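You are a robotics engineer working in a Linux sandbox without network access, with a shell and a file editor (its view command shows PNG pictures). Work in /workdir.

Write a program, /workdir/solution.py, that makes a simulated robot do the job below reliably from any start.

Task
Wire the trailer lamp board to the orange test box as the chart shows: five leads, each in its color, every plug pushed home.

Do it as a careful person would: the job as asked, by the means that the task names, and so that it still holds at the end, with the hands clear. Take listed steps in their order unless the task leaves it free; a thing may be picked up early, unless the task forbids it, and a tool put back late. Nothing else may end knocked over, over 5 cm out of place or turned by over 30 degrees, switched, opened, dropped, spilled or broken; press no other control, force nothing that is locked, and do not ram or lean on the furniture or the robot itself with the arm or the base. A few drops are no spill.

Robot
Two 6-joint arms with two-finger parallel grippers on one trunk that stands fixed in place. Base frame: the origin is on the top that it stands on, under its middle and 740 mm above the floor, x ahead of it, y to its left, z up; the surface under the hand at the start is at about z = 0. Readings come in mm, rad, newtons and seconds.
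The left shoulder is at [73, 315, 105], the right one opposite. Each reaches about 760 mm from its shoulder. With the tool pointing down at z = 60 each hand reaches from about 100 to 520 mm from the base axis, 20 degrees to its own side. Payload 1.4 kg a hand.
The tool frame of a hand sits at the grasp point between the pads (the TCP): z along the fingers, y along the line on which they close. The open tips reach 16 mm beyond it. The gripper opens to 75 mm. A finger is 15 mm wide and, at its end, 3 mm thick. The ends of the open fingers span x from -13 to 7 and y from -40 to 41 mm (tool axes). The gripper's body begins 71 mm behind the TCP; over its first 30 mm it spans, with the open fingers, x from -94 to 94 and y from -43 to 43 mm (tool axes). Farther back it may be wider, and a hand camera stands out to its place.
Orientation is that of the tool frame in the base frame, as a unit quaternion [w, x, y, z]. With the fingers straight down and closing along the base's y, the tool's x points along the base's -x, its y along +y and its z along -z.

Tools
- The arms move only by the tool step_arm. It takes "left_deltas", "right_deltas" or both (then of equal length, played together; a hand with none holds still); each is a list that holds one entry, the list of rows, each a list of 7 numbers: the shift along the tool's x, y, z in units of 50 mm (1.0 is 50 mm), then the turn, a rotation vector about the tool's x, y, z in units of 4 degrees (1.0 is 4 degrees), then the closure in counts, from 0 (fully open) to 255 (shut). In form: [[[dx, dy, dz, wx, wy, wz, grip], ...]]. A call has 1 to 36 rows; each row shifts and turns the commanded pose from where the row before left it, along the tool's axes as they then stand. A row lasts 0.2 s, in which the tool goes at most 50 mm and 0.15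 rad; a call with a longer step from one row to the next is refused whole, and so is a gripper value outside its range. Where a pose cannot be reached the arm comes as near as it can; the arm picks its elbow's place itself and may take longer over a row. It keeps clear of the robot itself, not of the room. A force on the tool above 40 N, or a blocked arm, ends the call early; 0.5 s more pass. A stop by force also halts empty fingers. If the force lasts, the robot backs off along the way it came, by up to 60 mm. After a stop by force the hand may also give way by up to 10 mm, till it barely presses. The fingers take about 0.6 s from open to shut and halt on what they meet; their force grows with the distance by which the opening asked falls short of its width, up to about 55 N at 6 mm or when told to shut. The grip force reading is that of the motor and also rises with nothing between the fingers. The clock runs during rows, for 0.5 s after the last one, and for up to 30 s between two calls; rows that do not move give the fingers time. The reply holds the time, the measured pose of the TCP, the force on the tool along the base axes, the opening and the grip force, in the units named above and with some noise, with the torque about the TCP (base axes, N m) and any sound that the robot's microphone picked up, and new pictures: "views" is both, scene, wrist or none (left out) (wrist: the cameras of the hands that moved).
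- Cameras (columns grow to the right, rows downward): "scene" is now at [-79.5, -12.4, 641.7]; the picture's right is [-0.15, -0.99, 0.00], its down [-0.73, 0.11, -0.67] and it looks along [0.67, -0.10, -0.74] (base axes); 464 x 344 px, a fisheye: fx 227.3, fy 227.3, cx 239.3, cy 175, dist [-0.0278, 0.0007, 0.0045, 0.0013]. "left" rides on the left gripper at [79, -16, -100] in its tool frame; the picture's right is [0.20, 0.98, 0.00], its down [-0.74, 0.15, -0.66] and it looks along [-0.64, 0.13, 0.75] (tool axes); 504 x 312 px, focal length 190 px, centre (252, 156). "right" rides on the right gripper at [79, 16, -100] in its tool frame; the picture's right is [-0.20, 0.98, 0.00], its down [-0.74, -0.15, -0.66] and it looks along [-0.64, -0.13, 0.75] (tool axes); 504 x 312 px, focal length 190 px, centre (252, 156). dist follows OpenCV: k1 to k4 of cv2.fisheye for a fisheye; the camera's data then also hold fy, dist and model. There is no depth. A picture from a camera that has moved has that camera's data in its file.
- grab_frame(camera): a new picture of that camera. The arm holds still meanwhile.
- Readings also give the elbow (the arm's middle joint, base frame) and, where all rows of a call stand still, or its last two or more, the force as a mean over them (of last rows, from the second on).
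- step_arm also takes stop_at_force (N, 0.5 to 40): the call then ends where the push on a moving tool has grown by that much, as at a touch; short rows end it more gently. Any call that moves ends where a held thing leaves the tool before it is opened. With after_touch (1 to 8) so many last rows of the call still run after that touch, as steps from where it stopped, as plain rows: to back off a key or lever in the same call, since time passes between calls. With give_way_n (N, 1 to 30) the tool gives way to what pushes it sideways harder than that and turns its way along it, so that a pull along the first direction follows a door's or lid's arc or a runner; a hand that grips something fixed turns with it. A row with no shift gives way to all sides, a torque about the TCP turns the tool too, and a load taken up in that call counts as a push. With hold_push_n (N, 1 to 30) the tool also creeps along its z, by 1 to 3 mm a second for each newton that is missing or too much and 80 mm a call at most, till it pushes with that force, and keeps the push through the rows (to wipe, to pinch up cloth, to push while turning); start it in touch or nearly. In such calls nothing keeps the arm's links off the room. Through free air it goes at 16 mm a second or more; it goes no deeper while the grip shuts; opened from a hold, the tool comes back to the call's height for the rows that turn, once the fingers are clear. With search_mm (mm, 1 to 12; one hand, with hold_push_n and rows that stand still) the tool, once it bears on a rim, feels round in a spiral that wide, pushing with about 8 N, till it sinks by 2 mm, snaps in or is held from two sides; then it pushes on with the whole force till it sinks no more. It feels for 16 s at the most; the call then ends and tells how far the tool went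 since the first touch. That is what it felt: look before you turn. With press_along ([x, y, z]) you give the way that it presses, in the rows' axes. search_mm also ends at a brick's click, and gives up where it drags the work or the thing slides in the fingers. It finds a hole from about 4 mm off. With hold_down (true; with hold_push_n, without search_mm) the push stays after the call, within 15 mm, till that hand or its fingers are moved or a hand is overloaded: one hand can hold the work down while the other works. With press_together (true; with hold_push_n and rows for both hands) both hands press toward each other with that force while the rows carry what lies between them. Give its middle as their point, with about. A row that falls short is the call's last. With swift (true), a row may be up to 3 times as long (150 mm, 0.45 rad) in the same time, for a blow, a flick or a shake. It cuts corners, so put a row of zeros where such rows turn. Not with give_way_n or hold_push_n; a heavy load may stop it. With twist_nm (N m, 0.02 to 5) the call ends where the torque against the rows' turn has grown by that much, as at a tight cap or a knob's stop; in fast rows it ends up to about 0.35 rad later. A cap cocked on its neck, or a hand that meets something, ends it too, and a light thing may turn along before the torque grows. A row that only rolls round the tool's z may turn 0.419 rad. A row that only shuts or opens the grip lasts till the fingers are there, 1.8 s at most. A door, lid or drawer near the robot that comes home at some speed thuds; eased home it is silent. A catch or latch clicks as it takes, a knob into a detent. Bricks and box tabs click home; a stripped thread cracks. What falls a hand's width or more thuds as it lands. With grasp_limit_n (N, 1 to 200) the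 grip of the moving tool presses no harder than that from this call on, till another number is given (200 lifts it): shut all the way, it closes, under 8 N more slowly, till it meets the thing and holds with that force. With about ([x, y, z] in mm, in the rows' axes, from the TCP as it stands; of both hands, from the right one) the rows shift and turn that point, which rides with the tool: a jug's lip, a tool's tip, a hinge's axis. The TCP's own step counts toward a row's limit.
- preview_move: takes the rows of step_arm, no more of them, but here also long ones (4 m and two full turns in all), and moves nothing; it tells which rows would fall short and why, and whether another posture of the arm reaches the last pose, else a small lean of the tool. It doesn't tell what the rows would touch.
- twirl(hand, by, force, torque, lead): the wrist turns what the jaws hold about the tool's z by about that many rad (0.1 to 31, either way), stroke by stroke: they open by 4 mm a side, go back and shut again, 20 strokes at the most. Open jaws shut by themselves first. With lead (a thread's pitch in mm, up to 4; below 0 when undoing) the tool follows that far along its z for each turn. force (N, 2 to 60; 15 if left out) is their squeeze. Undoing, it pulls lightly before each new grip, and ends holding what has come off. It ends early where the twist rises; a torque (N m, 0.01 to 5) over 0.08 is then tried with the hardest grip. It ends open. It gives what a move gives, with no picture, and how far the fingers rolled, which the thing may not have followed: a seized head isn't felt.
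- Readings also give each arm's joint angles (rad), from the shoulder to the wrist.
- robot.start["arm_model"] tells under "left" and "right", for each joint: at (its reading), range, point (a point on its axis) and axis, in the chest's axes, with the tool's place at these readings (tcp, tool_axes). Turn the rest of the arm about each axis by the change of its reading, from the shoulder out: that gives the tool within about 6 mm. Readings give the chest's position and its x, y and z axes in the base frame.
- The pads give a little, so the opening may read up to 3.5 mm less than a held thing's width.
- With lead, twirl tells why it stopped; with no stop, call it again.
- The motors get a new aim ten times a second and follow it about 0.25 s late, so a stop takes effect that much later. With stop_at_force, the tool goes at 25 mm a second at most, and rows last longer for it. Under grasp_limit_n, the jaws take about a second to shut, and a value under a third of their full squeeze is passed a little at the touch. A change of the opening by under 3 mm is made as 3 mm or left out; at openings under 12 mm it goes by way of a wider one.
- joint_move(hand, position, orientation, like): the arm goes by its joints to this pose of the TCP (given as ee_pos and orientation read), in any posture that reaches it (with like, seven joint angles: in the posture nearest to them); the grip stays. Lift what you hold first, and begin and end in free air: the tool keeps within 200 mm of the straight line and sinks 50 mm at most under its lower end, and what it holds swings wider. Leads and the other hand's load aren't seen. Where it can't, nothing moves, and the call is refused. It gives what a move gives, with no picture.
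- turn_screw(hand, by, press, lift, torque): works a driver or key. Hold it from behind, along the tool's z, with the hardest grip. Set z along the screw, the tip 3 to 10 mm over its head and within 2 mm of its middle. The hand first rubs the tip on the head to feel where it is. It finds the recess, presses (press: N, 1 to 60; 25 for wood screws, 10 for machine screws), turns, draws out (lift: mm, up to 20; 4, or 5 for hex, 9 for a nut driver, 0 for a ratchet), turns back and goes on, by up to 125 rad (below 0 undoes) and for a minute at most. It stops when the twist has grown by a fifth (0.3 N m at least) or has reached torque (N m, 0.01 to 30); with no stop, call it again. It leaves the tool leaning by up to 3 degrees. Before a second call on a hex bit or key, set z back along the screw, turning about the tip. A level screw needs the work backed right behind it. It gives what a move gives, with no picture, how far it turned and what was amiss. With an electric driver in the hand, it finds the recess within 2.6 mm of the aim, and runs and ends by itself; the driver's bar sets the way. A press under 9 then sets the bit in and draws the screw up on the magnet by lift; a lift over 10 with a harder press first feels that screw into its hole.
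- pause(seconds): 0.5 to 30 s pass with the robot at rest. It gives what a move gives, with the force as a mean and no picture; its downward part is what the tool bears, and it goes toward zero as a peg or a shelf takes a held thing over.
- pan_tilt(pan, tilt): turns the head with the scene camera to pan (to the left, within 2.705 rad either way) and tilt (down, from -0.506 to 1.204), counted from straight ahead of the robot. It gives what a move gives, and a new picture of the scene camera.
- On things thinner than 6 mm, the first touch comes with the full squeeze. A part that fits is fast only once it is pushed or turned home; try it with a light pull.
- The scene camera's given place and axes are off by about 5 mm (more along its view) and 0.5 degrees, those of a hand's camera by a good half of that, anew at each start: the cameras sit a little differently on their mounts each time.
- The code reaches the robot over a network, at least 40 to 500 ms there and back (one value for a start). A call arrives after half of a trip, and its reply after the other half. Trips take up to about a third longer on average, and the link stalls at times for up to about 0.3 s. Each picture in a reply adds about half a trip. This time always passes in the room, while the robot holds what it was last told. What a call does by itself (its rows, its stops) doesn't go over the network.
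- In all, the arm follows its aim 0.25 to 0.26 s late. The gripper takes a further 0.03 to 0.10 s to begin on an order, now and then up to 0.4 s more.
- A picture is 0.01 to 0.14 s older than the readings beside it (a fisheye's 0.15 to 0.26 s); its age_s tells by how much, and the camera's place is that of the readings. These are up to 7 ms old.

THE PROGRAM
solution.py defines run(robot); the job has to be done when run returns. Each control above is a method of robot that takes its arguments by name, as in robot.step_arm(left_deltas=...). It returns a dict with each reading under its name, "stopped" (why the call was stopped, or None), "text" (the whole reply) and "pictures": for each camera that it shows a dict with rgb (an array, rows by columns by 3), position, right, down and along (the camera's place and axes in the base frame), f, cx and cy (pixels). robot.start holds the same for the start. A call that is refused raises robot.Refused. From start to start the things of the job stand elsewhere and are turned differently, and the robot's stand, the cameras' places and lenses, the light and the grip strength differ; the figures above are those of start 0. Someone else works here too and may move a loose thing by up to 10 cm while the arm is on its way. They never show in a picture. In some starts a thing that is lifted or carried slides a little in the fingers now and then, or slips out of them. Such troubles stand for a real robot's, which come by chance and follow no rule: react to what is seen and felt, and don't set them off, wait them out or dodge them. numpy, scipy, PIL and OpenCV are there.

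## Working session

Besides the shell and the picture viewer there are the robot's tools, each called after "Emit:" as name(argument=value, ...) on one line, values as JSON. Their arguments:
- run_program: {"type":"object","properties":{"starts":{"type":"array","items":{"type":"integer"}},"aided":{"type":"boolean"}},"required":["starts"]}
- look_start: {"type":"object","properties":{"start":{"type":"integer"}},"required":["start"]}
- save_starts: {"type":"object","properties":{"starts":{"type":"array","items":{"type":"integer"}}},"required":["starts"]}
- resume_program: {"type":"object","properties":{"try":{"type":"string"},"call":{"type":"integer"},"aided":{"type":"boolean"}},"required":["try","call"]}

Start 0 reads:
time_s: 0.0
left_ee_pos: [202.9, 518.2, 113.3]
left_orientation: [-0.008, -0.007, 1.0, -0.002]
left_ft_force: [0.8, -0.8, -0.9]
left_ft_torque: [0.02, 0.03, 0.01]
left_opening: 75.0
left_gripper_force: 0.1
left_joint angles: [-0.859, 0.073, 0.0, 1.799, 1.283, 1.58, -0.843]
left_elbow: [86.0, 329.8, 368.0]
right_ee_pos: [397.7, -295.1, 121.9]
right_orientation: [-0.011, -0.007, 1.0, 0.006]
right_ft_force: [0.2, 0.3, 0.0]
right_ft_torque: [0.04, -0.01, -0.01]
right_opening: 75.0
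right_gripper_force: 0.0
right_joint angles: [0.009, 0.454, 0.0, 1.283, 1.428, 1.559, -0.005]
right_elbow: [195.9, -299.1, 342.1]
chest position: [-0.1, 0.0, 104.9]
chest axes: [[1.0, 0.0, 0.0], [0.0, 1.0, 0.0], [0.0, 0.0, 1.0]]
head pan, tilt: [-0.152, 0.831]
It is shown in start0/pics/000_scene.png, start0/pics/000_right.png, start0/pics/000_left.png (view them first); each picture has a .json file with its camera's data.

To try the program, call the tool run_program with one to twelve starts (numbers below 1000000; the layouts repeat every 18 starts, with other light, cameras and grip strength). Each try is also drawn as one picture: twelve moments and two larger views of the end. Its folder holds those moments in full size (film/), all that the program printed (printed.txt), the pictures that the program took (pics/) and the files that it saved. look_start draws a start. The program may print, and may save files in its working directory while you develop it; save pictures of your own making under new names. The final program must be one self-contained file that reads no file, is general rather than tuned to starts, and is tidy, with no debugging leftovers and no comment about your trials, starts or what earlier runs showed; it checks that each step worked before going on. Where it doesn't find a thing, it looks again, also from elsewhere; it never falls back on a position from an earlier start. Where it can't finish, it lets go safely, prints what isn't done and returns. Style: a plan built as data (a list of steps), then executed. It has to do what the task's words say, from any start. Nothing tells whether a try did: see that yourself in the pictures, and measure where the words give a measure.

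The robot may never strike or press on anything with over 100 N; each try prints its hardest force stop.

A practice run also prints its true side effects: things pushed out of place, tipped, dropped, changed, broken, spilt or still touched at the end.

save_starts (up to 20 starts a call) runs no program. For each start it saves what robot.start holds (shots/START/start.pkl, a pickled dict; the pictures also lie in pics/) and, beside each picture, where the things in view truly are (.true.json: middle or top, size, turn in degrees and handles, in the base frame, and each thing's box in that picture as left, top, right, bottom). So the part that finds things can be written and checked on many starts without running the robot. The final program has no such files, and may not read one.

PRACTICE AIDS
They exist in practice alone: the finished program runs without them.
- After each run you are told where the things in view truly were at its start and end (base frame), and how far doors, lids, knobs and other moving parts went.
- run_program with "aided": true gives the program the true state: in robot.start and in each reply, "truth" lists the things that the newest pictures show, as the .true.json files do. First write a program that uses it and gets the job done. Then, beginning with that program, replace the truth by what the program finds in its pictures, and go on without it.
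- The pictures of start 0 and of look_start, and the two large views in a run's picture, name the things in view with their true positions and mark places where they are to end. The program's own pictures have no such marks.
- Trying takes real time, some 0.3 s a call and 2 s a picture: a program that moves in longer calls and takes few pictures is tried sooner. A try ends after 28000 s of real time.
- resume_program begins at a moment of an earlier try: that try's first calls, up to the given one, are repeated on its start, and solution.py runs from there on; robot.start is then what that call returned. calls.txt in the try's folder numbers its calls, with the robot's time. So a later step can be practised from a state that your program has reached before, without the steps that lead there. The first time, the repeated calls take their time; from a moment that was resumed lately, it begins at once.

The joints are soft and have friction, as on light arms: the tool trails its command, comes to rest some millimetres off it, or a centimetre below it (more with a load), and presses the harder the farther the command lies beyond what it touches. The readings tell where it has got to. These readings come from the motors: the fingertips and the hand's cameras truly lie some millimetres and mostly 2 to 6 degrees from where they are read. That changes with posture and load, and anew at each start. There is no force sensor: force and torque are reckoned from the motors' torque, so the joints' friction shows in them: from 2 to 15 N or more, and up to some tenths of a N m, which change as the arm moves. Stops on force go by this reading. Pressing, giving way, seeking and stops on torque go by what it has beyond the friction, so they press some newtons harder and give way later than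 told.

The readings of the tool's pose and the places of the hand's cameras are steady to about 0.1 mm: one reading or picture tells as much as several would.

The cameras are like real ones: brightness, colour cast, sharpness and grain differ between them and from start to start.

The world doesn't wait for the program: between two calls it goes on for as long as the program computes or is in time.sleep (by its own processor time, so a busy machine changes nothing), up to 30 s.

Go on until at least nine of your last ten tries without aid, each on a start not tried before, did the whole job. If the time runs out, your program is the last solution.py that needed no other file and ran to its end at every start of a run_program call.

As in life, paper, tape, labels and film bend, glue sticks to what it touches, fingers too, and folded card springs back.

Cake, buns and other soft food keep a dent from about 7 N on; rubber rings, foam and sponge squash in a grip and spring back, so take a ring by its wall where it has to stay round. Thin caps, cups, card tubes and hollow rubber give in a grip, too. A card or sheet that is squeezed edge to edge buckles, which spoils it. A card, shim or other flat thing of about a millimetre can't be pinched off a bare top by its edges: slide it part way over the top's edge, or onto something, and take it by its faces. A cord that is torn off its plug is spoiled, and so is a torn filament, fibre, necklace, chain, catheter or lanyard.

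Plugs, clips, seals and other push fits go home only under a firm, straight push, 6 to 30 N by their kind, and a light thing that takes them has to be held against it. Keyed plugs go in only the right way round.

```bash
cd /workdir; ls -laR . | head -50; cat start0/pics/*.json; nproc; free -g; python3 --version; pip list 2>/dev/null
```

```text
.:
total 16
drwxr-xr-x  4 agent agent 4096 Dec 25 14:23 .
drwxr-xr-x 22 root  root  4096 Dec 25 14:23 ..
drwxr-xr-x  2 agent agent 4096 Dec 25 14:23 pics
drwxr-xr-x  3 agent agent 4096 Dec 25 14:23 start0

./pics:
total 8
drwxr-xr-x 2 agent agent 4096 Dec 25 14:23 .
drwxr-xr-x 4 agent agent 4096 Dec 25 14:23 ..

./start0:
total 12
drwxr-xr-x 3 agent agent 4096 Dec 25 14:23 .
drwxr-xr-x 4 agent agent 4096 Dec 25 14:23 ..
drwxr-xr-x 2 agent agent 4096 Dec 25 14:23 pics

./start0/pics:
total 760
drwxr-xr-x 2 agent agent   4096 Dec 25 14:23 .
drwxr-xr-x 3 agent agent   4096 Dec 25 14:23 ..
-rw-r--r-- 1 agent agent    195 Jan  1  1970 000_left.json
-rw-r--r-- 1 agent agent 242991 Jan  1  1970 000_left.png
-rw-r--r-- 1 agent agent    197 Jan  1  1970 000_right.json
-rw-r--r-- 1 agent agent 243105 Jan  1  1970 000_right.png
-rw-r--r-- 1 agent agent    270 Jan  1  1970 000_scene.json
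-rw-r--r-- 1 agent agent 262257 Jan  1  1970 000_scene.png
{"position": [126.8, 500.9, 214.0], "right": [-0.2161, 0.9763, -0.0005], "down": [0.7463, 0.1655, 0.6447], "along": [0.6295, 0.139, -0.7644], "f": 189.7, "cx": 252.0, "cy": 156.0, "age_s": 0.021}{"position": [321.0, -281.1, 224.3], "right": [0.1903, 0.9817, 0.0072], "down": [0.7552, -0.1511, 0.6379], "along": [0.6273, -0.1159, -0.7702], "f": 189.7, "cx": 252.0, "cy": 156.0, "age_s": 0.052}{"position": [-79.5, -12.4, 641.7], "right": [-0.151, -0.9885, 0.0], "down": [-0.7305, 0.1116, -0.6738], "along": [0.666, -0.1017, -0.7389], "f": 227.3, "cx": 239.3, "cy": 175.0, "fy": 227.3, "dist": [-0.0278, 0.0007, 0.0045, 0.0013], "model": "fisheye", "age_s": 0.191}2
               total        used        free      shared  buff/cache   available
Mem:               3           0           3           0           0           3
Swap:              0           0           0
Python 3.13.15
```

View /workdir/start0/pics/000_scene.png

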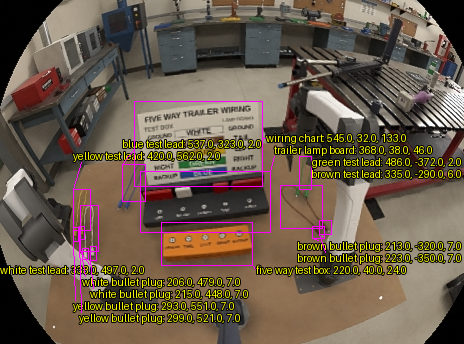

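View /workdir/start0/pics/000_right.png

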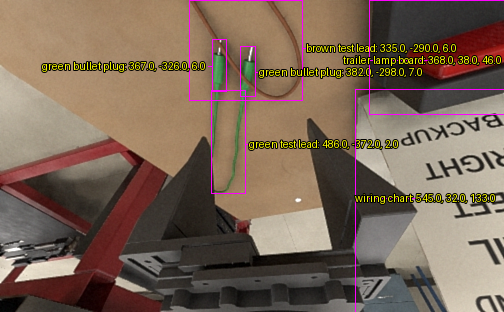

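View /workdir/start0/pics/000_left.png

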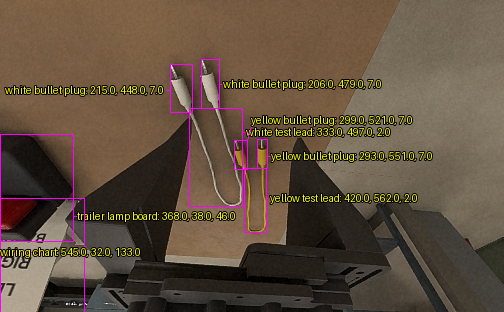

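Emit:
save_starts(starts=[0,1,2,3,4,5,6,7,8,9,10,11,12,13,14,15,16,17])

```text
shots/0: start.pkl, pics/000_scene.true.json, pics/000_right.true.json, pics/000_left.true.json
shots/1: start.pkl, pics/000_scene.true.json, pics/000_right.true.json, pics/000_left.true.json
shots/2: start.pkl, pics/000_scene.true.json, pics/000_right.true.json, pics/000_left.true.json
shots/3: start.pkl, pics/000_scene.true.json, pics/000_right.true.json, pics/000_left.true.json
shots/4: start.pkl, pics/000_scene.true.json, pics/000_right.true.json, pics/000_left.true.json
shots/5: start.pkl, pics/000_scene.true.json, pics/000_right.true.json, pics/000_left.true.json
shots/6: start.pkl, pics/000_scene.true.json, pics/000_right.true.json, pics/000_left.true.json
shots/7: start.pkl, pics/000_scene.true.json, pics/000_right.true.json, pics/000_left.true.json
shots/8: start.pkl, pics/000_scene.true.json, pics/000_right.true.json, pics/000_left.true.json
shots/9: start.pkl, pics/000_scene.true.json, pics/000_right.true.json, pics/000_left.true.json
shots/10: start.pkl, pics/000_scene.true.json, pics/000_right.true.json, pics/000_left.true.json
shots/11: start.pkl, pics/000_scene.true.json, pics/000_right.true.json, pics/000_left.true.json
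shots/12: start.pkl, pics/000_scene.true.json, pics/000_right.true.json, pics/000_left.true.json
shots/13: start.pkl, pics/000_scene.true.json, pics/000_right.true.json, pics/000_left.true.json
shots/14: start.pkl, pics/000_scene.true.json, pics/000_right.true.json, pics/000_left.true.json
shots/15: start.pkl, pics/000_scene.true.json, pics/000_right.true.json, pics/000_left.true.json
shots/16: start.pkl, pics/000_scene.true.json, pics/000_right.true.json, pics/000_left.true.json
shots/17: start.pkl, pics/000_scene.true.json, pics/000_right.true.json, pics/000_left.true.json
```

```bash
cd /workdir; ls -R shots | head -40; python3 -c "
import numpy, scipy, cv2, PIL; print(numpy.__version__, scipy.__version__, cv2.__version__, PIL.__version__)"; python3 -c "import matplotlib" ; which gcc g++ cc; fc-list | head
```

```text
shots:
0
1
10
11
12
13
14
15
16
17
2
3
4
5
6
7
8
9

shots/0:
pics
start.pkl

shots/0/pics:
000_left.json
000_left.png
000_left.true.json
000_right.json
000_right.png
000_right.true.json
000_scene.json
000_scene.png
000_scene.true.json

shots/1:
pics
start.pkl

shots/1/pics:
2.3.5 1.16.1 4.12.0 12.3.0Traceback (most recent call last):
  File "<string>", line 1, in <module>
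    import matplotlib
ModuleNotFoundError: No module named 'matplotlib'
which: no gcc in (/usr/local/sbin:/usr/local/bin:/usr/sbin:/usr/bin:/sbin:/bin)
which: no g++ in (/usr/local/sbin:/usr/local/bin:/usr/sbin:/usr/bin:/sbin:/bin)
which: no cc in (/usr/local/sbin:/usr/local/bin:/usr/sbin:/usr/bin:/sbin:/bin)
bash: fc-list: command not found
```

```bash
cd /workdir; cat shots/0/pics/000_scene.true.json; echo; python3 -c "
import pickle
s=pickle.load(open('shots/0/start.pkl','rb'))
for k,v in s.items():
    if k=='pictures':
        for c,p in v.items(): print(c,{a:(b.shape if a=='rgb' else b) for a,b in p.items()})
    else: print(k,repr(v))
"
python3 -c "
from PIL import Image
for g in range(3):
    W=Image.new('RGB',(464*3,344*2))
    for i in range(6):
        W.paste(Image.open(f'shots/{g*6+i}/pics/000_scene.png'),((i%3)*464,(i//3)*344))
    W.save(f'pics/m{g}.png')
Image.open('shots/0/pics/000_scene.png').resize((464*3,344*3),Image.LANCZOS).save('pics/s0.png')
"
```

```text
{"time_s": 0.0, "things": [{"name": "white test lead", "centre": [333.0, 497.0, 2.0], "corners": [[229.0, 486.0, 6.0], [238.0, 455.0, 6.0], [425.0, 510.0, 2.0], [418.0, 530.0, 2.0]], "top_z": 6.0, "box": [80, 205, 98, 251]}, {"name": "white bullet plug", "centre": [206.0, 479.0, 7.0], "size": [13.0, 13.0, 52.0], "yaw": 106.0, "tilt": 90, "foot_top_z": [0.0, 13.0], "box": [82, 248, 88, 259]}, {"name": "white bullet plug", "centre": [215.0, 448.0, 7.0], "size": [13.0, 13.0, 52.0], "yaw": 106.0, "tilt": 90, "foot_top_z": [0.0, 13.0], "box": [90, 246, 96, 260]}, {"name": "brown test lead", "centre": [335.0, -290.0, 6.0], "corners": [[236.0, -312.0, 6.0], [246.0, -343.0, 6.0], [419.0, -273.0, 10.0], [406.0, -244.0, 3.0]], "top_z": 15.0, "box": [280, 185, 322, 228]}, {"name": "brown bullet plug", "centre":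 [213.0, -320.0, 7.0], "size": [13.0, 13.0, 52.0], "yaw": 109.0, "tilt": 90, "foot_top_z": [0.0, 13.0], "box": [312, 226, 324, 238]}, {"name": "brown bullet plug", "centre": [223.0, -350.0, 7.0], "size": [13.0, 13.0, 52.0], "yaw": 109.0, "tilt": 90, "foot_top_z": [0.0, 13.0], "box": [319, 220, 331, 234]}, {"name": "yellow test lead", "centre": [420.0, 562.0, 2.0], "corners": [[317.0, 556.0, 6.0], [322.0, 529.0, 6.0], [516.0, 565.0, 2.0], [513.0, 585.0, 2.0]], "top_z": 6.0, "box": [73, 189, 90, 230]}, {"name": "yellow bullet plug", "centre": [293.0, 551.0, 7.0], "size": [13.0, 13.0, 52.0], "yaw": 101.0, "tilt": 90, "foot_top_z": [0.0, 13.0], "box": [73, 227, 78, 241]}, {"name": "yellow bullet plug", "centre": [299.0, 521.0, 7.0], "size": [13.0, 13.0, 52.0], "yaw": 109.0, "tilt": 90, "foot_top_z": [0.0, 13.0], "box": [79, 226, 84, 239]}, {"name": "green test lead", "centre": [486.0, -372.0, 2.0], "corners": [[388.0, -337.0, 6.0], [562.0, -426.0, 2.0], [571.0, -407.0, 2.0], [403.0, -309.0, 6.0]], "top_z": 6.0, "box": [299, 156, 311, 189]}, {"name": "green bullet plug", "centre": [382.0, -298.0, 7.0], "size": [13.0, 13.0, 52.0], "yaw": 62.0, "tilt": 90, "foot_top_z": [0.0, 13.0]}, {"name": "green bullet plug", "centre": [367.0, -326.0, 6.0], "size": [13.0, 13.0, 52.0], "yaw": 62.0, "tilt": 90, "foot_top_z": [0.0, 13.0]}, {"name": "blue test lead", "centre": [537.0, 323.0, 2.0], "corners": [[433.0, 328.0, 6.0], [625.0, 293.0, 2.0], [628.0, 315.0, 2.0], [439.0, 360.0, 6.0]], "top_z": 6.0, "box": [122, 164, 145, 201]}, {"name": "trailer lamp board", "centre": [368.0, 38.0, 46.0], "size": [420.0, 115.0, 92.0], "yaw": -89.0, "tilt": 0, "foot_top_z": [0.0, 92.0], "box": [140, 171, 270, 232]}, {"name": "wiring chart", "centre": [545.0, 32.0, 133.0], "size": [420.0, 193.0, 265.0], "yaw":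 -90.0, "tilt": 0, "foot_top_z": [0.0, 265.0], "box": [134, 101, 262, 186]}, {"name": "five way test box", "centre": [220.0, 40.0, 24.0], "size": [260.0, 80.0, 48.0], "yaw": -90.0, "tilt": 0, "foot_top_z": [0.0, 48.0], "box": [161, 222, 252, 265]}]}
stopped None
text 'time_s: 0.0\nleft_ee_pos: [202.9, 518.2, 113.3]\nleft_orientation: [-0.008, -0.007, 1.0, -0.002]\nleft_ft_force: [0.8, -0.8, -0.9]\nleft_ft_torque: [0.02, 0.03, 0.01]\nleft_opening: 75.0\nleft_gripper_force: 0.1\nleft_joint angles: [-0.859, 0.073, 0.0, 1.799, 1.283, 1.58, -0.843]\nleft_elbow: [86.0, 329.8, 368.0]\nright_ee_pos: [397.7, -295.1, 121.9]\nright_orientation: [-0.011, -0.007, 1.0, 0.006]\nright_ft_force: [0.2, 0.3, 0.0]\nright_ft_torque: [0.04, -0.01, -0.01]\nright_opening: 75.0\nright_gripper_force: 0.0\nright_joint angles: [0.009, 0.454, 0.0, 1.283, 1.428, 1.559, -0.005]\nright_elbow: [195.9, -299.1, 342.1]\nchest position: [-0.1, 0.0, 104.9]\nchest axes: [[1.0, 0.0, 0.0], [0.0, 1.0, 0.0], [0.0, 0.0, 1.0]]\nhead pan, tilt: [-0.152, 0.831]'
time_s 0.0
left_ee_pos [202.9, 518.2, 113.3]
left_orientation [-0.008, -0.007, 1.0, -0.002]
left_ft_force [0.8, -0.8, -0.9]
left_ft_torque [0.02, 0.03, 0.01]
left_opening 75.0
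left_gripper_force 0.1
left_joint angles [-0.859, 0.073, 0.0, 1.799, 1.283, 1.58, -0.843]
left_elbow [86.0, 329.8, 368.0]
right_ee_pos [397.7, -295.1, 121.9]
right_orientation [-0.011, -0.007, 1.0, 0.006]
right_ft_force [0.2, 0.3, 0.0]
right_ft_torque [0.04, -0.01, -0.01]
right_opening 75.0
right_gripper_force 0.0
right_joint angles [0.009, 0.454, 0.0, 1.283, 1.428, 1.559, -0.005]
right_elbow [195.9, -299.1, 342.1]
chest position [-0.1, 0.0, 104.9]
chest axes [[1.0, 0.0, 0.0], [0.0, 1.0, 0.0], [0.0, 0.0, 1.0]]
head pan, tilt [-0.152, 0.831]
scene {'position': array([-79.5, -12.4, 641.7]), 'right': array([-0.151 , -0.9885,  0.    ]), 'down': array([-0.7305,  0.1116, -0.6738]), 'along': array([ 0.666 , -0.1017, -0.7389]), 'f': 227.3, 'cx': 239.3, 'cy': 175.0, 'fy': 227.3, 'dist': array([-0.0278,  0.0007,  0.0045,  0.0013]), 'model': 'fisheye', 'age_s': 0.191, 'rgb': (344, 464, 3)}
right {'position': array([ 321. , -281.1,  224.3]), 'right': array([0.1903, 0.9817, 0.0072]), 'down': array([ 0.7552, -0.1511,  0.6379]), 'along': array([ 0.6273, -0.1159, -0.7702]), 'f': 189.7, 'cx': 252.0, 'cy': 156.0, 'age_s': 0.052, 'rgb': (312, 504, 3)}
left {'position': array([126.8, 500.9, 214. ]), 'right': array([-2.161e-01,  9.763e-01, -5.000e-04]), 'down': array([0.7463, 0.1655, 0.6447]), 'along': array([ 0.6295,  0.139 , -0.7644]), 'f': 189.7, 'cx': 252.0, 'cy': 156.0, 'age_s': 0.021, 'rgb': (312, 504, 3)}
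arm_model {'left': {'at': [-0.85835, 0.07278, 0.0, 1.79961, 1.28229, 1.5804, -0.84369], 'range': [[-2.58309, 3.01942], [-1.53589, 2.05949], [0.0, 0.0], [0.03491, 3.05433], [-1.53589, 1.53589], [0.03491, 3.10669], [-2.05949, 2.05949]], 'point': [[60.0, 300.0, -40.9], [73.1, 315.1, 0.0], [73.1, 315.1, 0.0], [85.6, 329.6, 263.3], [250.2, 520.2, 247.9], [275.4, 549.4, 173.4], [249.0, 519.3, 138.6]], 'axis': [[0.0, 0.0, -1.0], [-0.7568, 0.6536, 0.0], [0.0, 0.0, 0.0], [-0.7568, 0.6536, 0.0], [-0.7568, 0.6536, 0.0], [0.6536, 0.7567, -0.013], [0.0157, 0.0036, 0.9999]], 'slides': [False, False, False, False, False, False, False], 'tcp': [202.9, 518.2, 8.3], 'tool_axes': [[-0.9998, -0.0146, 0.0158], [-0.0147, 0.9999, -0.0034], [-0.0157, -0.0036, -0.9999]]}, 'right': {'at': [0.00873, 0.45361, 0.0, 1.28282, 1.42803, 1.5584, -0.00576], 'range': [[-2.58309, 3.01942], [-1.53589, 2.05949], [0.0, 0.0], [0.03491, 3.05433], [-1.53589, 1.53589], [0.03491, 3.10669], [-2.05949, 2.05949]], 'point': [[60.0, -300.0, -40.9], [80.0, -299.8, 0.0], [80.0, -299.8, 0.0], [195.7, -298.8, 237.3], [447.2, -296.6, 256.1], [485.0, -296.3, 181.2], [444.7, -296.2, 146.8]], 'axis': [[0.0, 0.0, 1.0], [-0.0088, 1.0, 0.0], [0.0, 0.0, 0.0], [-0.0088, 1.0, 0.0], [-0.0088, 1.0, 0.0], [-0.9997, -0.0088, 0.023], [-0.0231, 0.0122, -0.9997]], 'slides': [False, False, False, False, False, False, False], 'tcp': [397.7, -295.2, 16.9], 'tool_axes': [[-0.9996, -0.0146, 0.0229], [-0.0143, 0.9998, 0.0125], [-0.0231, 0.0122, -0.9997]]}}
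```

View /workdir/pics/s0.png

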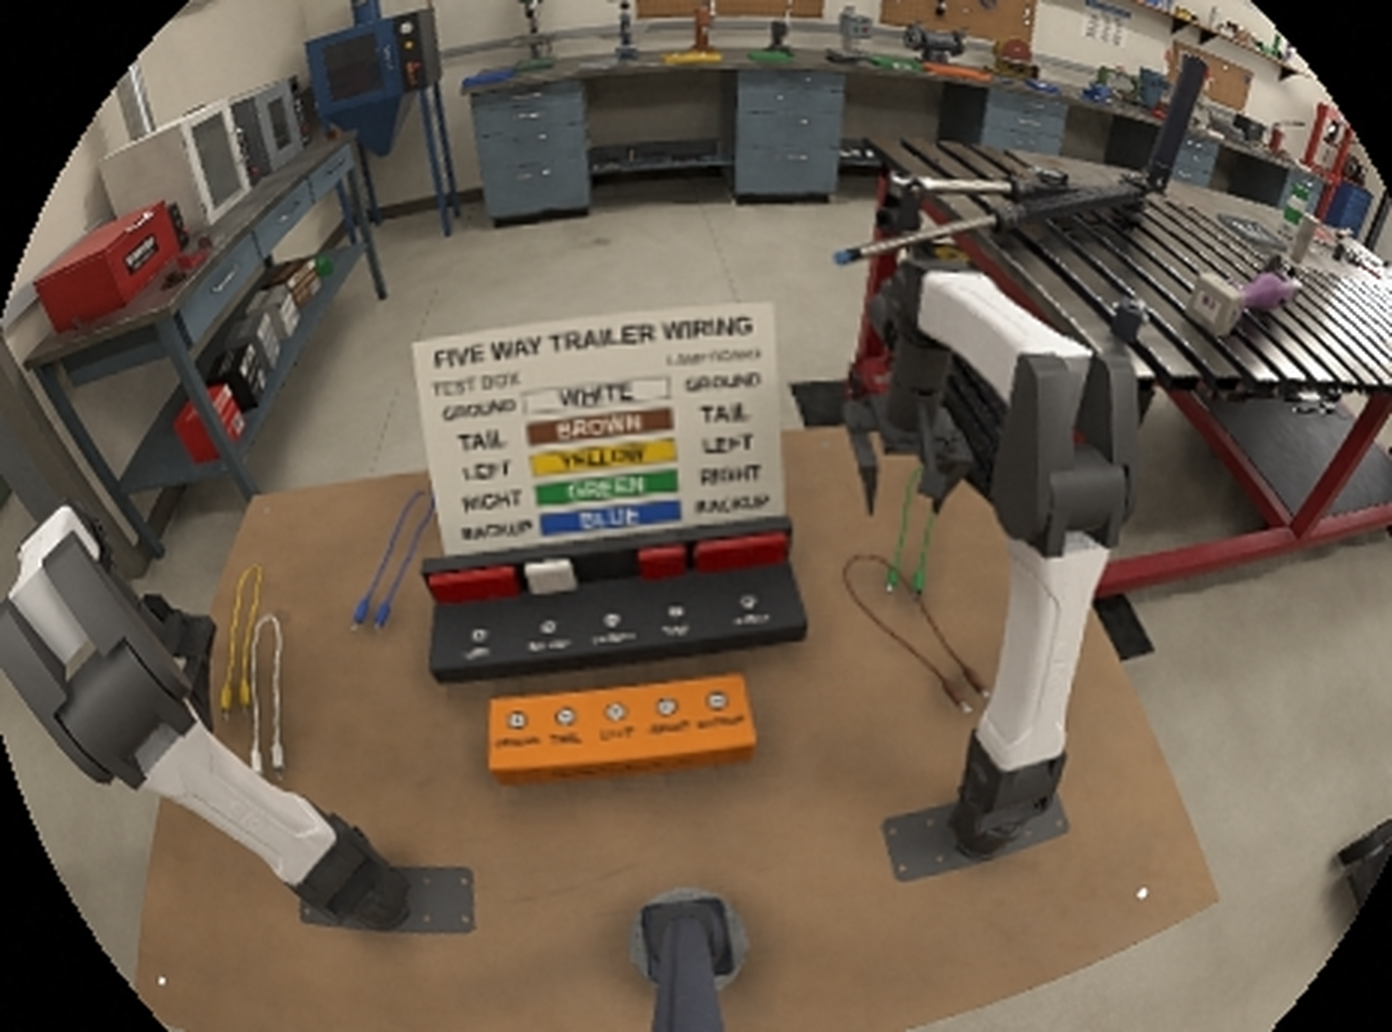

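View /workdir/pics/m0.png

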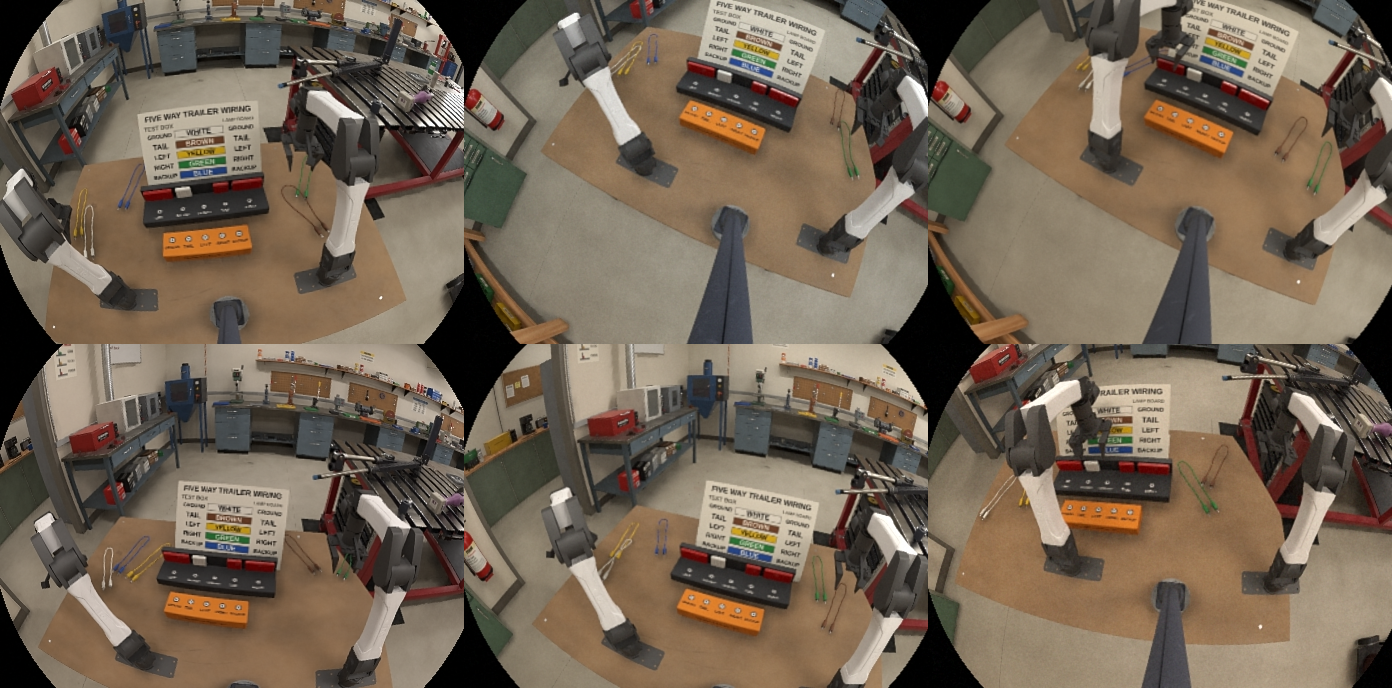

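View /workdir/pics/m1.png

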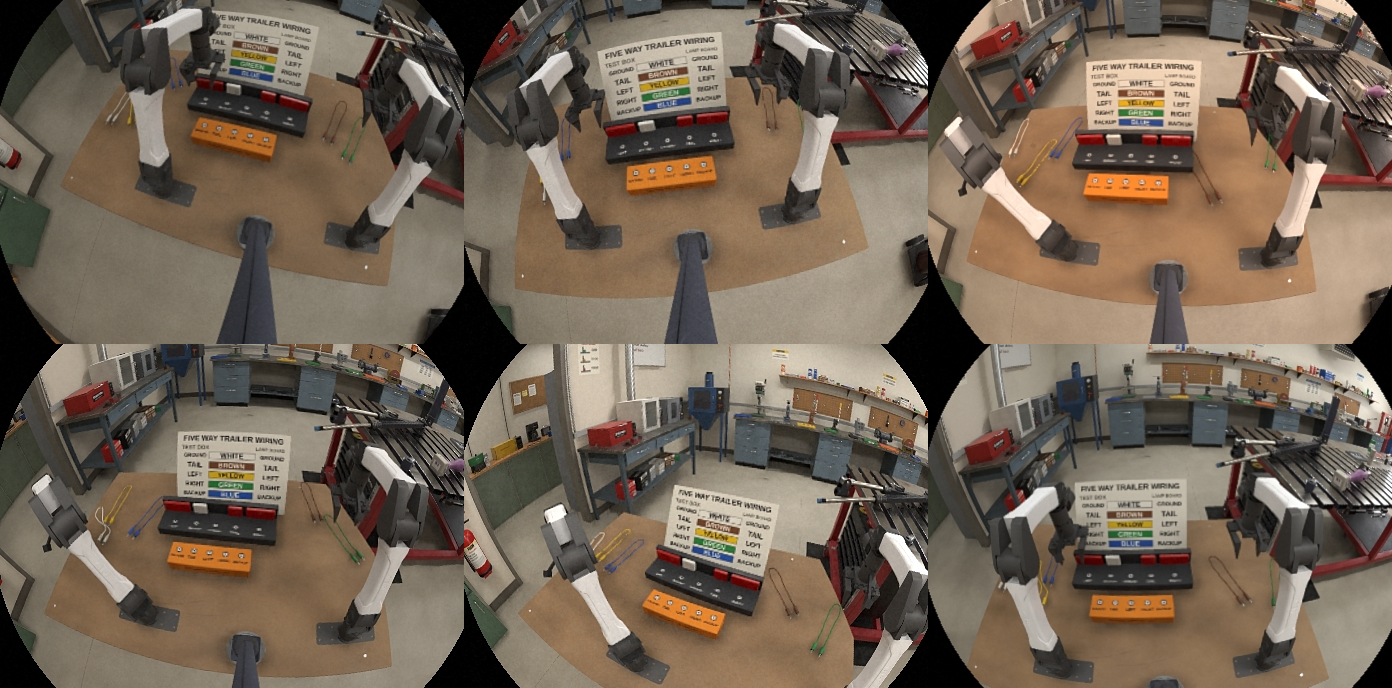

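View /workdir/pics/m2.png

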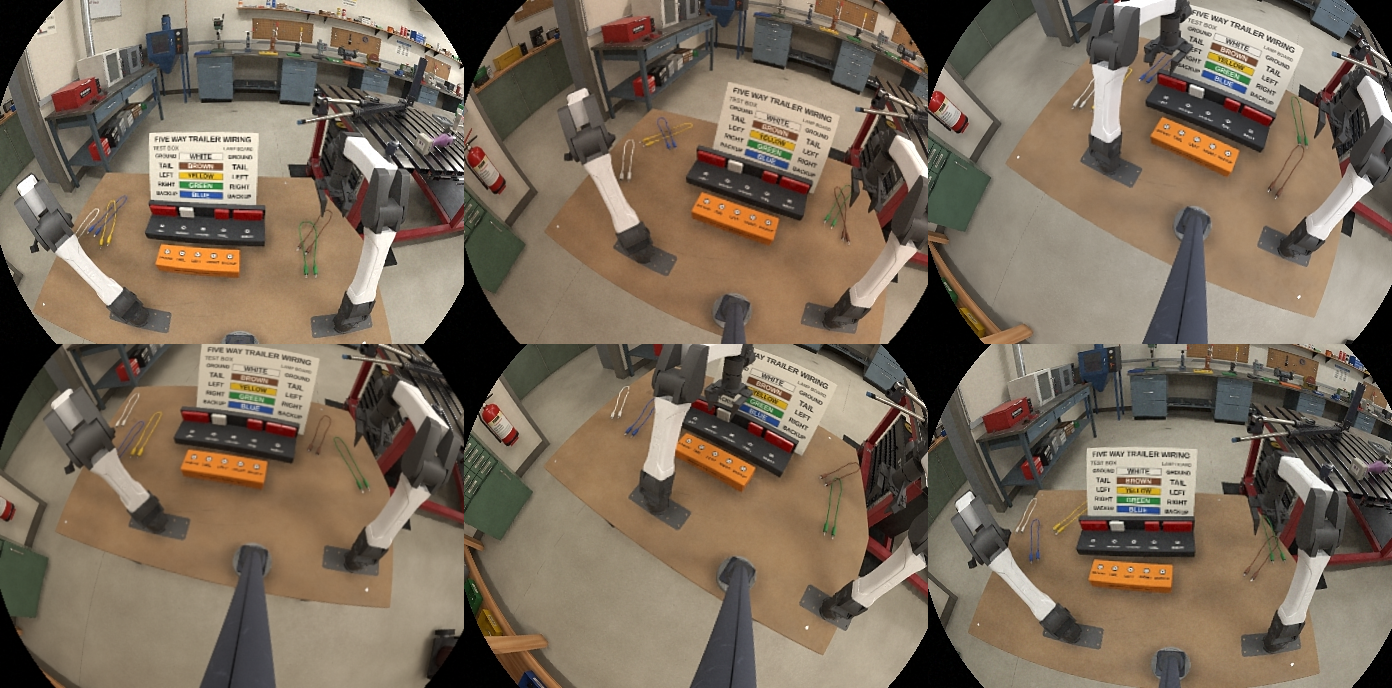

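```bash
cd /workdir; cat > truth.py <<'E'
import json,pickle
def things(i):
    d={}
    for c in ['scene','left','right']:
        for t in json.load(open(f'shots/{i}/pics/000_{c}.true.json'))['things']:
            d[(t['name'],tuple(t['centre']))]=t
    return list(d.values())
if __name__=='__main__':
  for i in range(18):
    s=pickle.load(open(f'shots/{i}/start.pkl','rb'))
    T=things(i)
    print(i,'L',s['left_ee_pos'],'R',s['right_ee_pos'],s['chest position'], s['arm_model']['left']['point'][0])
    print('   ',' | '.join(f"{t['name'].split()[-1]} {[int(v) for v in t['centre'][:2]]} {t['yaw']:.0f}" for t in T if 'plug' not in t['name'] and 'lead' not in t['name']))
    print('   ',' '.join(f"{t['name'][:2]}{tuple(int(v) for v in t['centre'])}{t['yaw']:.0f}".replace(' ','') for t in sorted(T,key=lambda t:t['name']) if 'plug' in t['name']))
E
python3 truth.py
```

```text
0 L [202.9, 518.2, 113.3] R [397.7, -295.1, 121.9] [-0.1, 0.0, 104.9] [60.0, 300.0, -40.9]
    board [368, 38] -89 | chart [545, 32] -90 | box [220, 40] -90
    br(213,-320,7)109 br(223,-350,7)109 gr(382,-298,7)62 gr(367,-326,6)62 wh(206,479,7)106 wh(215,448,7)106 ye(293,551,7)101 ye(299,521,7)109
1 L [200.5, 624.2, 111.5] R [397.3, -295.4, 122.8] [-0.0, -0.1, 105.1] [60.0, 300.0, -40.9]
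    board [415, 142] -89
    bl(470,552,7)123 bl(488,525,7)123 br(506,-221,6)86 br(504,-253,7)86 gr(324,-330,7)125 gr(342,-356,7)125 wh(332,703,6)80 wh(333,668,6)81 ye(369,632,6)105 ye(379,603,6)104
2 L [397.9, 294.6, 114.6] R [397.7, -294.7, 122.5] [0.1, 0.1, 105.2] [60.0, 300.0, -40.9]
    board [410, 140] -90 | box [257, 140] -90 | chart [610, 138] -90
    bl(401,487,7)65 bl(388,458,7)65 br(337,-151,7)73 br(328,-181,6)73 gr(282,-293,7)78 gr(276,-324,6)78
3 L [200.1, 625.1, 108.8] R [397.2, -295.2, 122.0] [0.0, 0.1, 104.9] [60.0, 300.0, -40.9]
    board [410, 140] -90
    bl(386,563,7)78 br(506,-242,7)119 gr(482,-328,7)57 gr(464,-356,7)57 wh(288,574,6)119 wh(304,546,7)119 ye(355,454,7)67
4 L [229.6, 612.3, 109.7] R [398.1, -294.9, 121.8] [0.1, 0.2, 105.0] [60.0, 300.0, -40.9]
    chart [581, 54] -90 | board [410, 90] -90 | box [270, 90] -90
    bl(471,383,7)114 br(320,-262,7)70 br(309,-292,6)70 gr(430,-231,7)94 gr(433,-263,7)94 wh(257,571,7)99 wh(262,539,7)99 ye(368,583,7)100
5 L [396.6, 294.3, 114.8] R [398.8, -294.9, 122.0] [-0.1, 0.0, 105.0] [60.0, 300.0, -40.9]
    board [360, 240] -90 | chart [540, 264] -88 | box [220, 240] -90 | end [681, -601] -54
    bl(408,629,7)128 br(405,-81,6)70 br(394,-111,7)70 wh(199,802,7)67 wh(187,772,7)67 ye(256,591,7)100
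6 L [397.8, 294.4, 114.1] R [397.6, -294.7, 121.7] [-0.1, 0.2, 105.0] [60.0, 300.0, -40.9]
    board [415, 131] -91 | box [270, 140] -90 | chart [612, 158] -89
    bl(467,456,7)126 bl(485,430,7)126 br(390,-155,7)75 br(382,-186,6)75 gr(337,-231,6)72 gr(327,-261,6)72
7 L [397.6, 294.9, 106.1] R [398.1, -294.4, 121.7] [-0.1, 0.1, 105.0] [60.0, 300.0, -40.9]
    board [360, 40] -90 | chart [550, 35] -88 | box [220, 40] -90
    bl(364,454,7)103 bl(371,423,7)103 br(386,-317,7)77 br(379,-348,6)77 gr(315,-441,6)73 gr(306,-472,6)73 wh(207,506,6)-80 ye(288,504,7)107
8 L [201.4, 625.4, 108.2] R [397.7, -294.4, 122.0] [-0.1, 0.1, 105.0] [60.0, 300.0, -40.9]
    board [410, 140] -90
    gr(403,-351,6)67 gr(390,-380,7)67 wh(431,708,7)99 wh(436,676,6)99 ye(299,583,7)62 ye(284,554,7)62
9 L [200.9, 624.9, 108.6] R [398.0, -294.6, 122.1] [0.1, 0.0, 105.1] [60.0, 300.0, -40.9]
    board [419, 141] -91 | chart [600, 109] -89
    bl(357,476,7)73 bl(347,446,7)73 br(502,-219,7)99 br(507,-251,6)99 gr(322,-362,7)124 gr(340,-389,6)124 wh(305,608,7)84 ye(397,627,7)91 ye(397,595,6)91
10 L [186.0, 629.4, 109.2] R [397.8, -295.4, 122.1] [0.0, 0.0, 105.0] [60.0, 300.0, -40.9]
    box [270, 240] -90
    bl(346,630,7)84 bl(343,598,7)84 br(404,-93,7)120 br(420,-121,7)120 gr(286,-201,7)70 gr(275,-231,6)70 ye(377,721,7)90 ye(377,689,7)90
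11 L [397.0, 293.8, 114.5] R [397.6, -294.9, 121.9] [-0.1, 0.0, 104.9] [60.0, 300.0, -40.9]
    board [413, 98] -90 | box [270, 90] -90 | chart [594, 103] -91
    bl(386,442,7)92 bl(388,410,7)92 br(288,-266,7)111 br(299,-296,7)111 gr(260,-387,7)72 wh(337,656,7)87 ye(293,447,7)87 ye(291,415,7)87
12 L [200.4, 624.6, 112.5] R [397.7, -294.7, 121.8] [0.1, -0.0, 104.9] [60.0, 300.0, -40.9]
    board [409, 138] -90
    bl(352,619,6)70 bl(346,578,7)71 br(353,-197,7)52 br(333,-223,7)52 gr(252,-202,7)86 gr(250,-234,6)86 wh(256,708,7)78 wh(249,677,7)78 ye(300,535,6)106 ye(317,505,6)99
13 L [229.2, 612.2, 108.1] R [397.5, -295.3, 121.9] [0.1, 0.1, 105.0] [60.0, 300.0, -40.9]
    board [410, 90] -90 | chart [592, 55] -92 | box [270, 90] -90
    br(348,-289,8)-96 br(344,-309,7)-70 gr(397,-217,6)69 gr(386,-246,6)72 wh(274,538,7)122 wh(291,511,6)122 ye(491,570,7)61 ye(476,540,6)60
14 L [399.6, 294.6, 113.5] R [398.2, -294.5, 121.4] [0.0, 0.1, 105.0] [60.0, 300.0, -40.9]
    board [364, 97] -89 | chart [559, 93] -91 | box [220, 90] -90
    bl(423,388,7)85 bl(420,356,7)85 br(217,-182,6)73 br(208,-213,7)73 gr(442,-244,6)107 gr(451,-275,7)107
15 L [167.6, 535.0, 124.1] R [399.3, -295.1, 128.1] [-0.1, -0.1, 104.9] [60.0, 300.0, -40.9]
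    box [270, 140] -90
    bl(249,594,6)83 bl(246,563,6)83 br(439,-130,7)75 br(431,-161,6)75 gr(326,-321,7)117 gr(341,-350,7)117 wh(446,673,7)99 wh(451,641,6)99 ye(301,505,7)91 ye(302,473,7)91
16 L [397.3, 295.0, 115.9] R [397.7, -295.1, 122.3] [-0.1, -0.2, 105.0] [60.0, 300.0, -40.9]
    board [410, 240] -90 | box [270, 240] -90 | chart [592, 206] -90
    br(464,-106,7)57 br(446,-134,7)57 gr(278,-178,7)98 gr(283,-210,7)98 ye(467,602,7)85 ye(464,570,7)85
17 L [200.6, 624.6, 108.9] R [398.1, -295.6, 122.1] [-0.0, -0.0, 105.1] [60.0, 300.0, -40.9]
    
    bl(305,556,7)117 br(317,-243,7)53 gr(373,-352,7)85 gr(375,-400,7)98 wh(438,710,7)98 wh(442,678,6)98
```

```bash
mkdir -p /workdir/dev; cd /workdir; cat > dev/kin.py <<'E'
import numpy as np
from scipy.spatial.transform import Rotation as Rot
def rv(v): return Rot.from_rotvec(v).as_matrix()
def q2R(q): return Rot.from_quat([q[1],q[2],q[3],q[0]]).as_matrix()
def R2q(R):
    x,y,z,w=Rot.from_matrix(R).as_quat(); return [float(w),float(x),float(y),float(z)]
def rod(a,t):
    K=np.array([[0,-a[2],a[1]],[a[2],0,-a[0]],[-a[1],a[0],0]])
    return np.eye(3)+np.sin(t)*K+(1-np.cos(t))*K@K
IDX=[0,1,3,4,5,6]
class Kin:
    def __init__(s,start,side):
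        m=start['arm_model'][side]; c=np.array(start['chest position'])
        s.at=np.array(m['at'])[IDX]; s.rng=np.array(m['range'])[IDX]
        s.pt=np.array(m['point'])[IDX]+c; s.ax=np.array(m['axis'])[IDX]; s.ax/=np.linalg.norm(s.ax,axis=1)[:,None]
        s.tcp=np.array(m['tcp'])+c; s.R0=Rot.from_matrix(np.array(m['tool_axes']).T).as_matrix()
        s.base=s.pt[0].copy()
    def fk(s,q,full=False):
        R=np.eye(3); t=np.zeros(3); P=[];A=[]
        for i in range(6):
            P.append(R@s.pt[i]+t); A.append(R@s.ax[i])
            Ri=rod(s.ax[i],q[i]-s.at[i]); t=R@(s.pt[i]-Ri@s.pt[i])+t; R=R@Ri
        p=R@s.tcp+t
        if full: return p,R@s.R0,np.array(P),np.array(A)
        return p,R@s.R0
    def ik(s,p,R,q0,margin=0.03,n=60):
        q=np.array(q0,float)
        for _ in range(n):
            pp,RR,P,A=s.fk(q,True)
            e=np.r_[p-pp,200*Rot.from_matrix(R@RR.T).as_rotvec()]
            if np.linalg.norm(e)<0.05: break
            J=np.vstack([np.cross(A,pp-P).T,200*A.T])
            dq=np.linalg.solve(J.T@J+25*np.eye(6),J.T@e)
            dq*=min(1,0.4/np.abs(dq).max())
            q=np.clip(q+dq,s.rng[:,0]+margin,s.rng[:,1]-margin)
        return q,np.linalg.norm(e)
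def toolR(az,lean):
    """lean>0: fingers lean toward azimuth az, camera on the opposite (low) side"""
    D=np.diag([-1.,1,-1])
    return rv([0,0,az])@rv([0,-lean,0])@D
E
cat > dev/t1.py <<'E'
import pickle,sys; sys.path.insert(0,'dev')
from kin import *
s=pickle.load(open('shots/0/start.pkl','rb'))
for side in ['left','right']:
    k=Kin(s,side)
    print(k.fk(k.at))
    p,R,P,A=k.fk([0,0,np.pi/2,np.pi/2,np.pi/2,0],True); print(p,R.round(3),P.round(1),A.round(3))
k=Kin(s,'right')
print('max lean toward pin, camera on pin side; rows radius; cols pin dir rel. to outward radial')
for r in [150,200,250,300,350,400,450,500,550]:
    row=[]
    for a in [60,70,80,90,105,120,135,150,180]:
        best=None
        for lean in range(-30,75,5):
            R=toolR(np.radians(a+180),-np.radians(lean))
            q,e=k.ik(k.base*[1,1,0]+[r,0,15],R,[0,0.6,1.3,1.2,1.57,np.radians(180-a)*-1])
            if e<1: best=lean
        row.append(best)
    print(r,row)
E
python3 dev/t1.py
```

```text
(array([202.8, 518.2, 113.2]), array([[-0.99976864, -0.01467716, -0.0157238 ],
       [-0.01462203,  0.99988656, -0.00361565],
       [ 0.01577508, -0.0033849 , -0.99986984]]))
[280.80679391 299.9872643  188.66987419] [[-1. -0.  0.]
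 [-0.  1. -0.]
 [-0. -0. -1.]] [[ 59.9 300.   64. ]
 [ 79.9 300.  104.9]
 [ 79.8 300.  368.9]
 [324.9 300.  429. ]
 [364.4 300.  355. ]
 [324.8 300.  319.7]] [[ 0.  0. -1.]
 [-0.  1.  0.]
 [-0.  1. -0.]
 [-0.  1.  0.]
 [ 1.  0.  0.]
 [-0.  0.  1.]]
(array([ 397.6, -295.2,  121.8]), array([[-0.99963102, -0.01430819, -0.02308907],
       [-0.0145923 ,  0.99981929,  0.01218382],
       [ 0.02291057,  0.01251625, -0.99965917]]))
[ 280.88009792 -299.96418185  188.63685654] [[-1. -0. -0.]
 [-0.  1. -0.]
 [ 0. -0. -1.]] [[  59.9 -300.    64. ]
 [  79.9 -300.   104.9]
 [  79.9 -300.   368.9]
 [ 324.9 -300.   428.9]
 [ 364.4 -300.   354.9]
 [ 324.9 -300.   319.6]] [[ 0.  0.  1.]
 [-0.  1.  0.]
 [-0.  1. -0.]
 [-0.  1. -0.]
 [-1. -0.  0.]
 [-0.  0. -1.]]
max lean toward pin, camera on pin side; rows radius; cols pin dir rel. to outward radial
150 [70, 70, 70, 70, 70, 70, 65, 60, 55]
200 [70, 70, 70, 70, 70, 60, 55, 50, 45]
250 [70, 70, 70, 70, 65, 55, 45, 40, 35]
300 [70, 70, 70, 70, 55, 45, 35, 30, 25]
350 [65, 70, 70, 65, 50, 35, 25, 20, 20]
400 [None, 70, 70, 60, 40, 25, 15, 10, 10]
450 [None, 70, 70, 50, 20, 10, 5, 0, 0]
500 [None, 70, 65, -5, -5, -10, -10, -10, -10]
550 [None, 70, None, None, None, -30, -25, -20, -20]
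```

Emit:
look_start(start=5)

```text
time_s: 0.0
left_ee_pos: [396.6, 294.3, 114.8]
left_orientation: [-0.006, -0.002, 1.0, -0.005]
left_ft_force: [0.1, 0.5, 0.2]
left_ft_torque: [0.0, -0.03, -0.03]
left_opening: 75.0
left_gripper_force: 0.1
left_joint angles: [0.01, 0.436, 0.0, 1.333, 1.384, 1.56, 0.014]
left_elbow: [191.9, 299.0, 344.1]
right_ee_pos: [398.8, -294.9, 122.0]
right_orientation: [-0.01, 0.003, 1.0, 0.006]
right_ft_force: [0.2, 0.5, -1.2]
right_ft_torque: [-0.06, -0.02, -0.02]
right_opening: 75.0
right_gripper_force: 0.0
right_joint angles: [0.007, 0.454, 0.0, 1.283, 1.424, 1.559, 0.012]
right_elbow: [196.0, -299.1, 341.9]
chest position: [-0.1, 0.0, 105.0]
chest axes: [[1.0, 0.0, 0.0], [0.0, 1.0, 0.0], [0.0, 0.0, 1.0]]
head pan, tilt: [0.089, 1.077]
pictures: runs/002_start5/pics/000_scene.png, runs/002_start5/pics/000_right.png, runs/002_start5/pics/000_left.png
```

```bash
cd /workdir; python3 -c "
from PIL import Image
W=Image.new('RGB',(1008+464,624))
W.paste(Image.open('runs/002_start5/pics/000_left.png').resize((1008,624),Image.LANCZOS),(0,0))
W.paste(Image.open('runs/002_start5/pics/000_scene.png'),(1008,0))
W.save('pics/a.png')"
```

```text
(no output)
```

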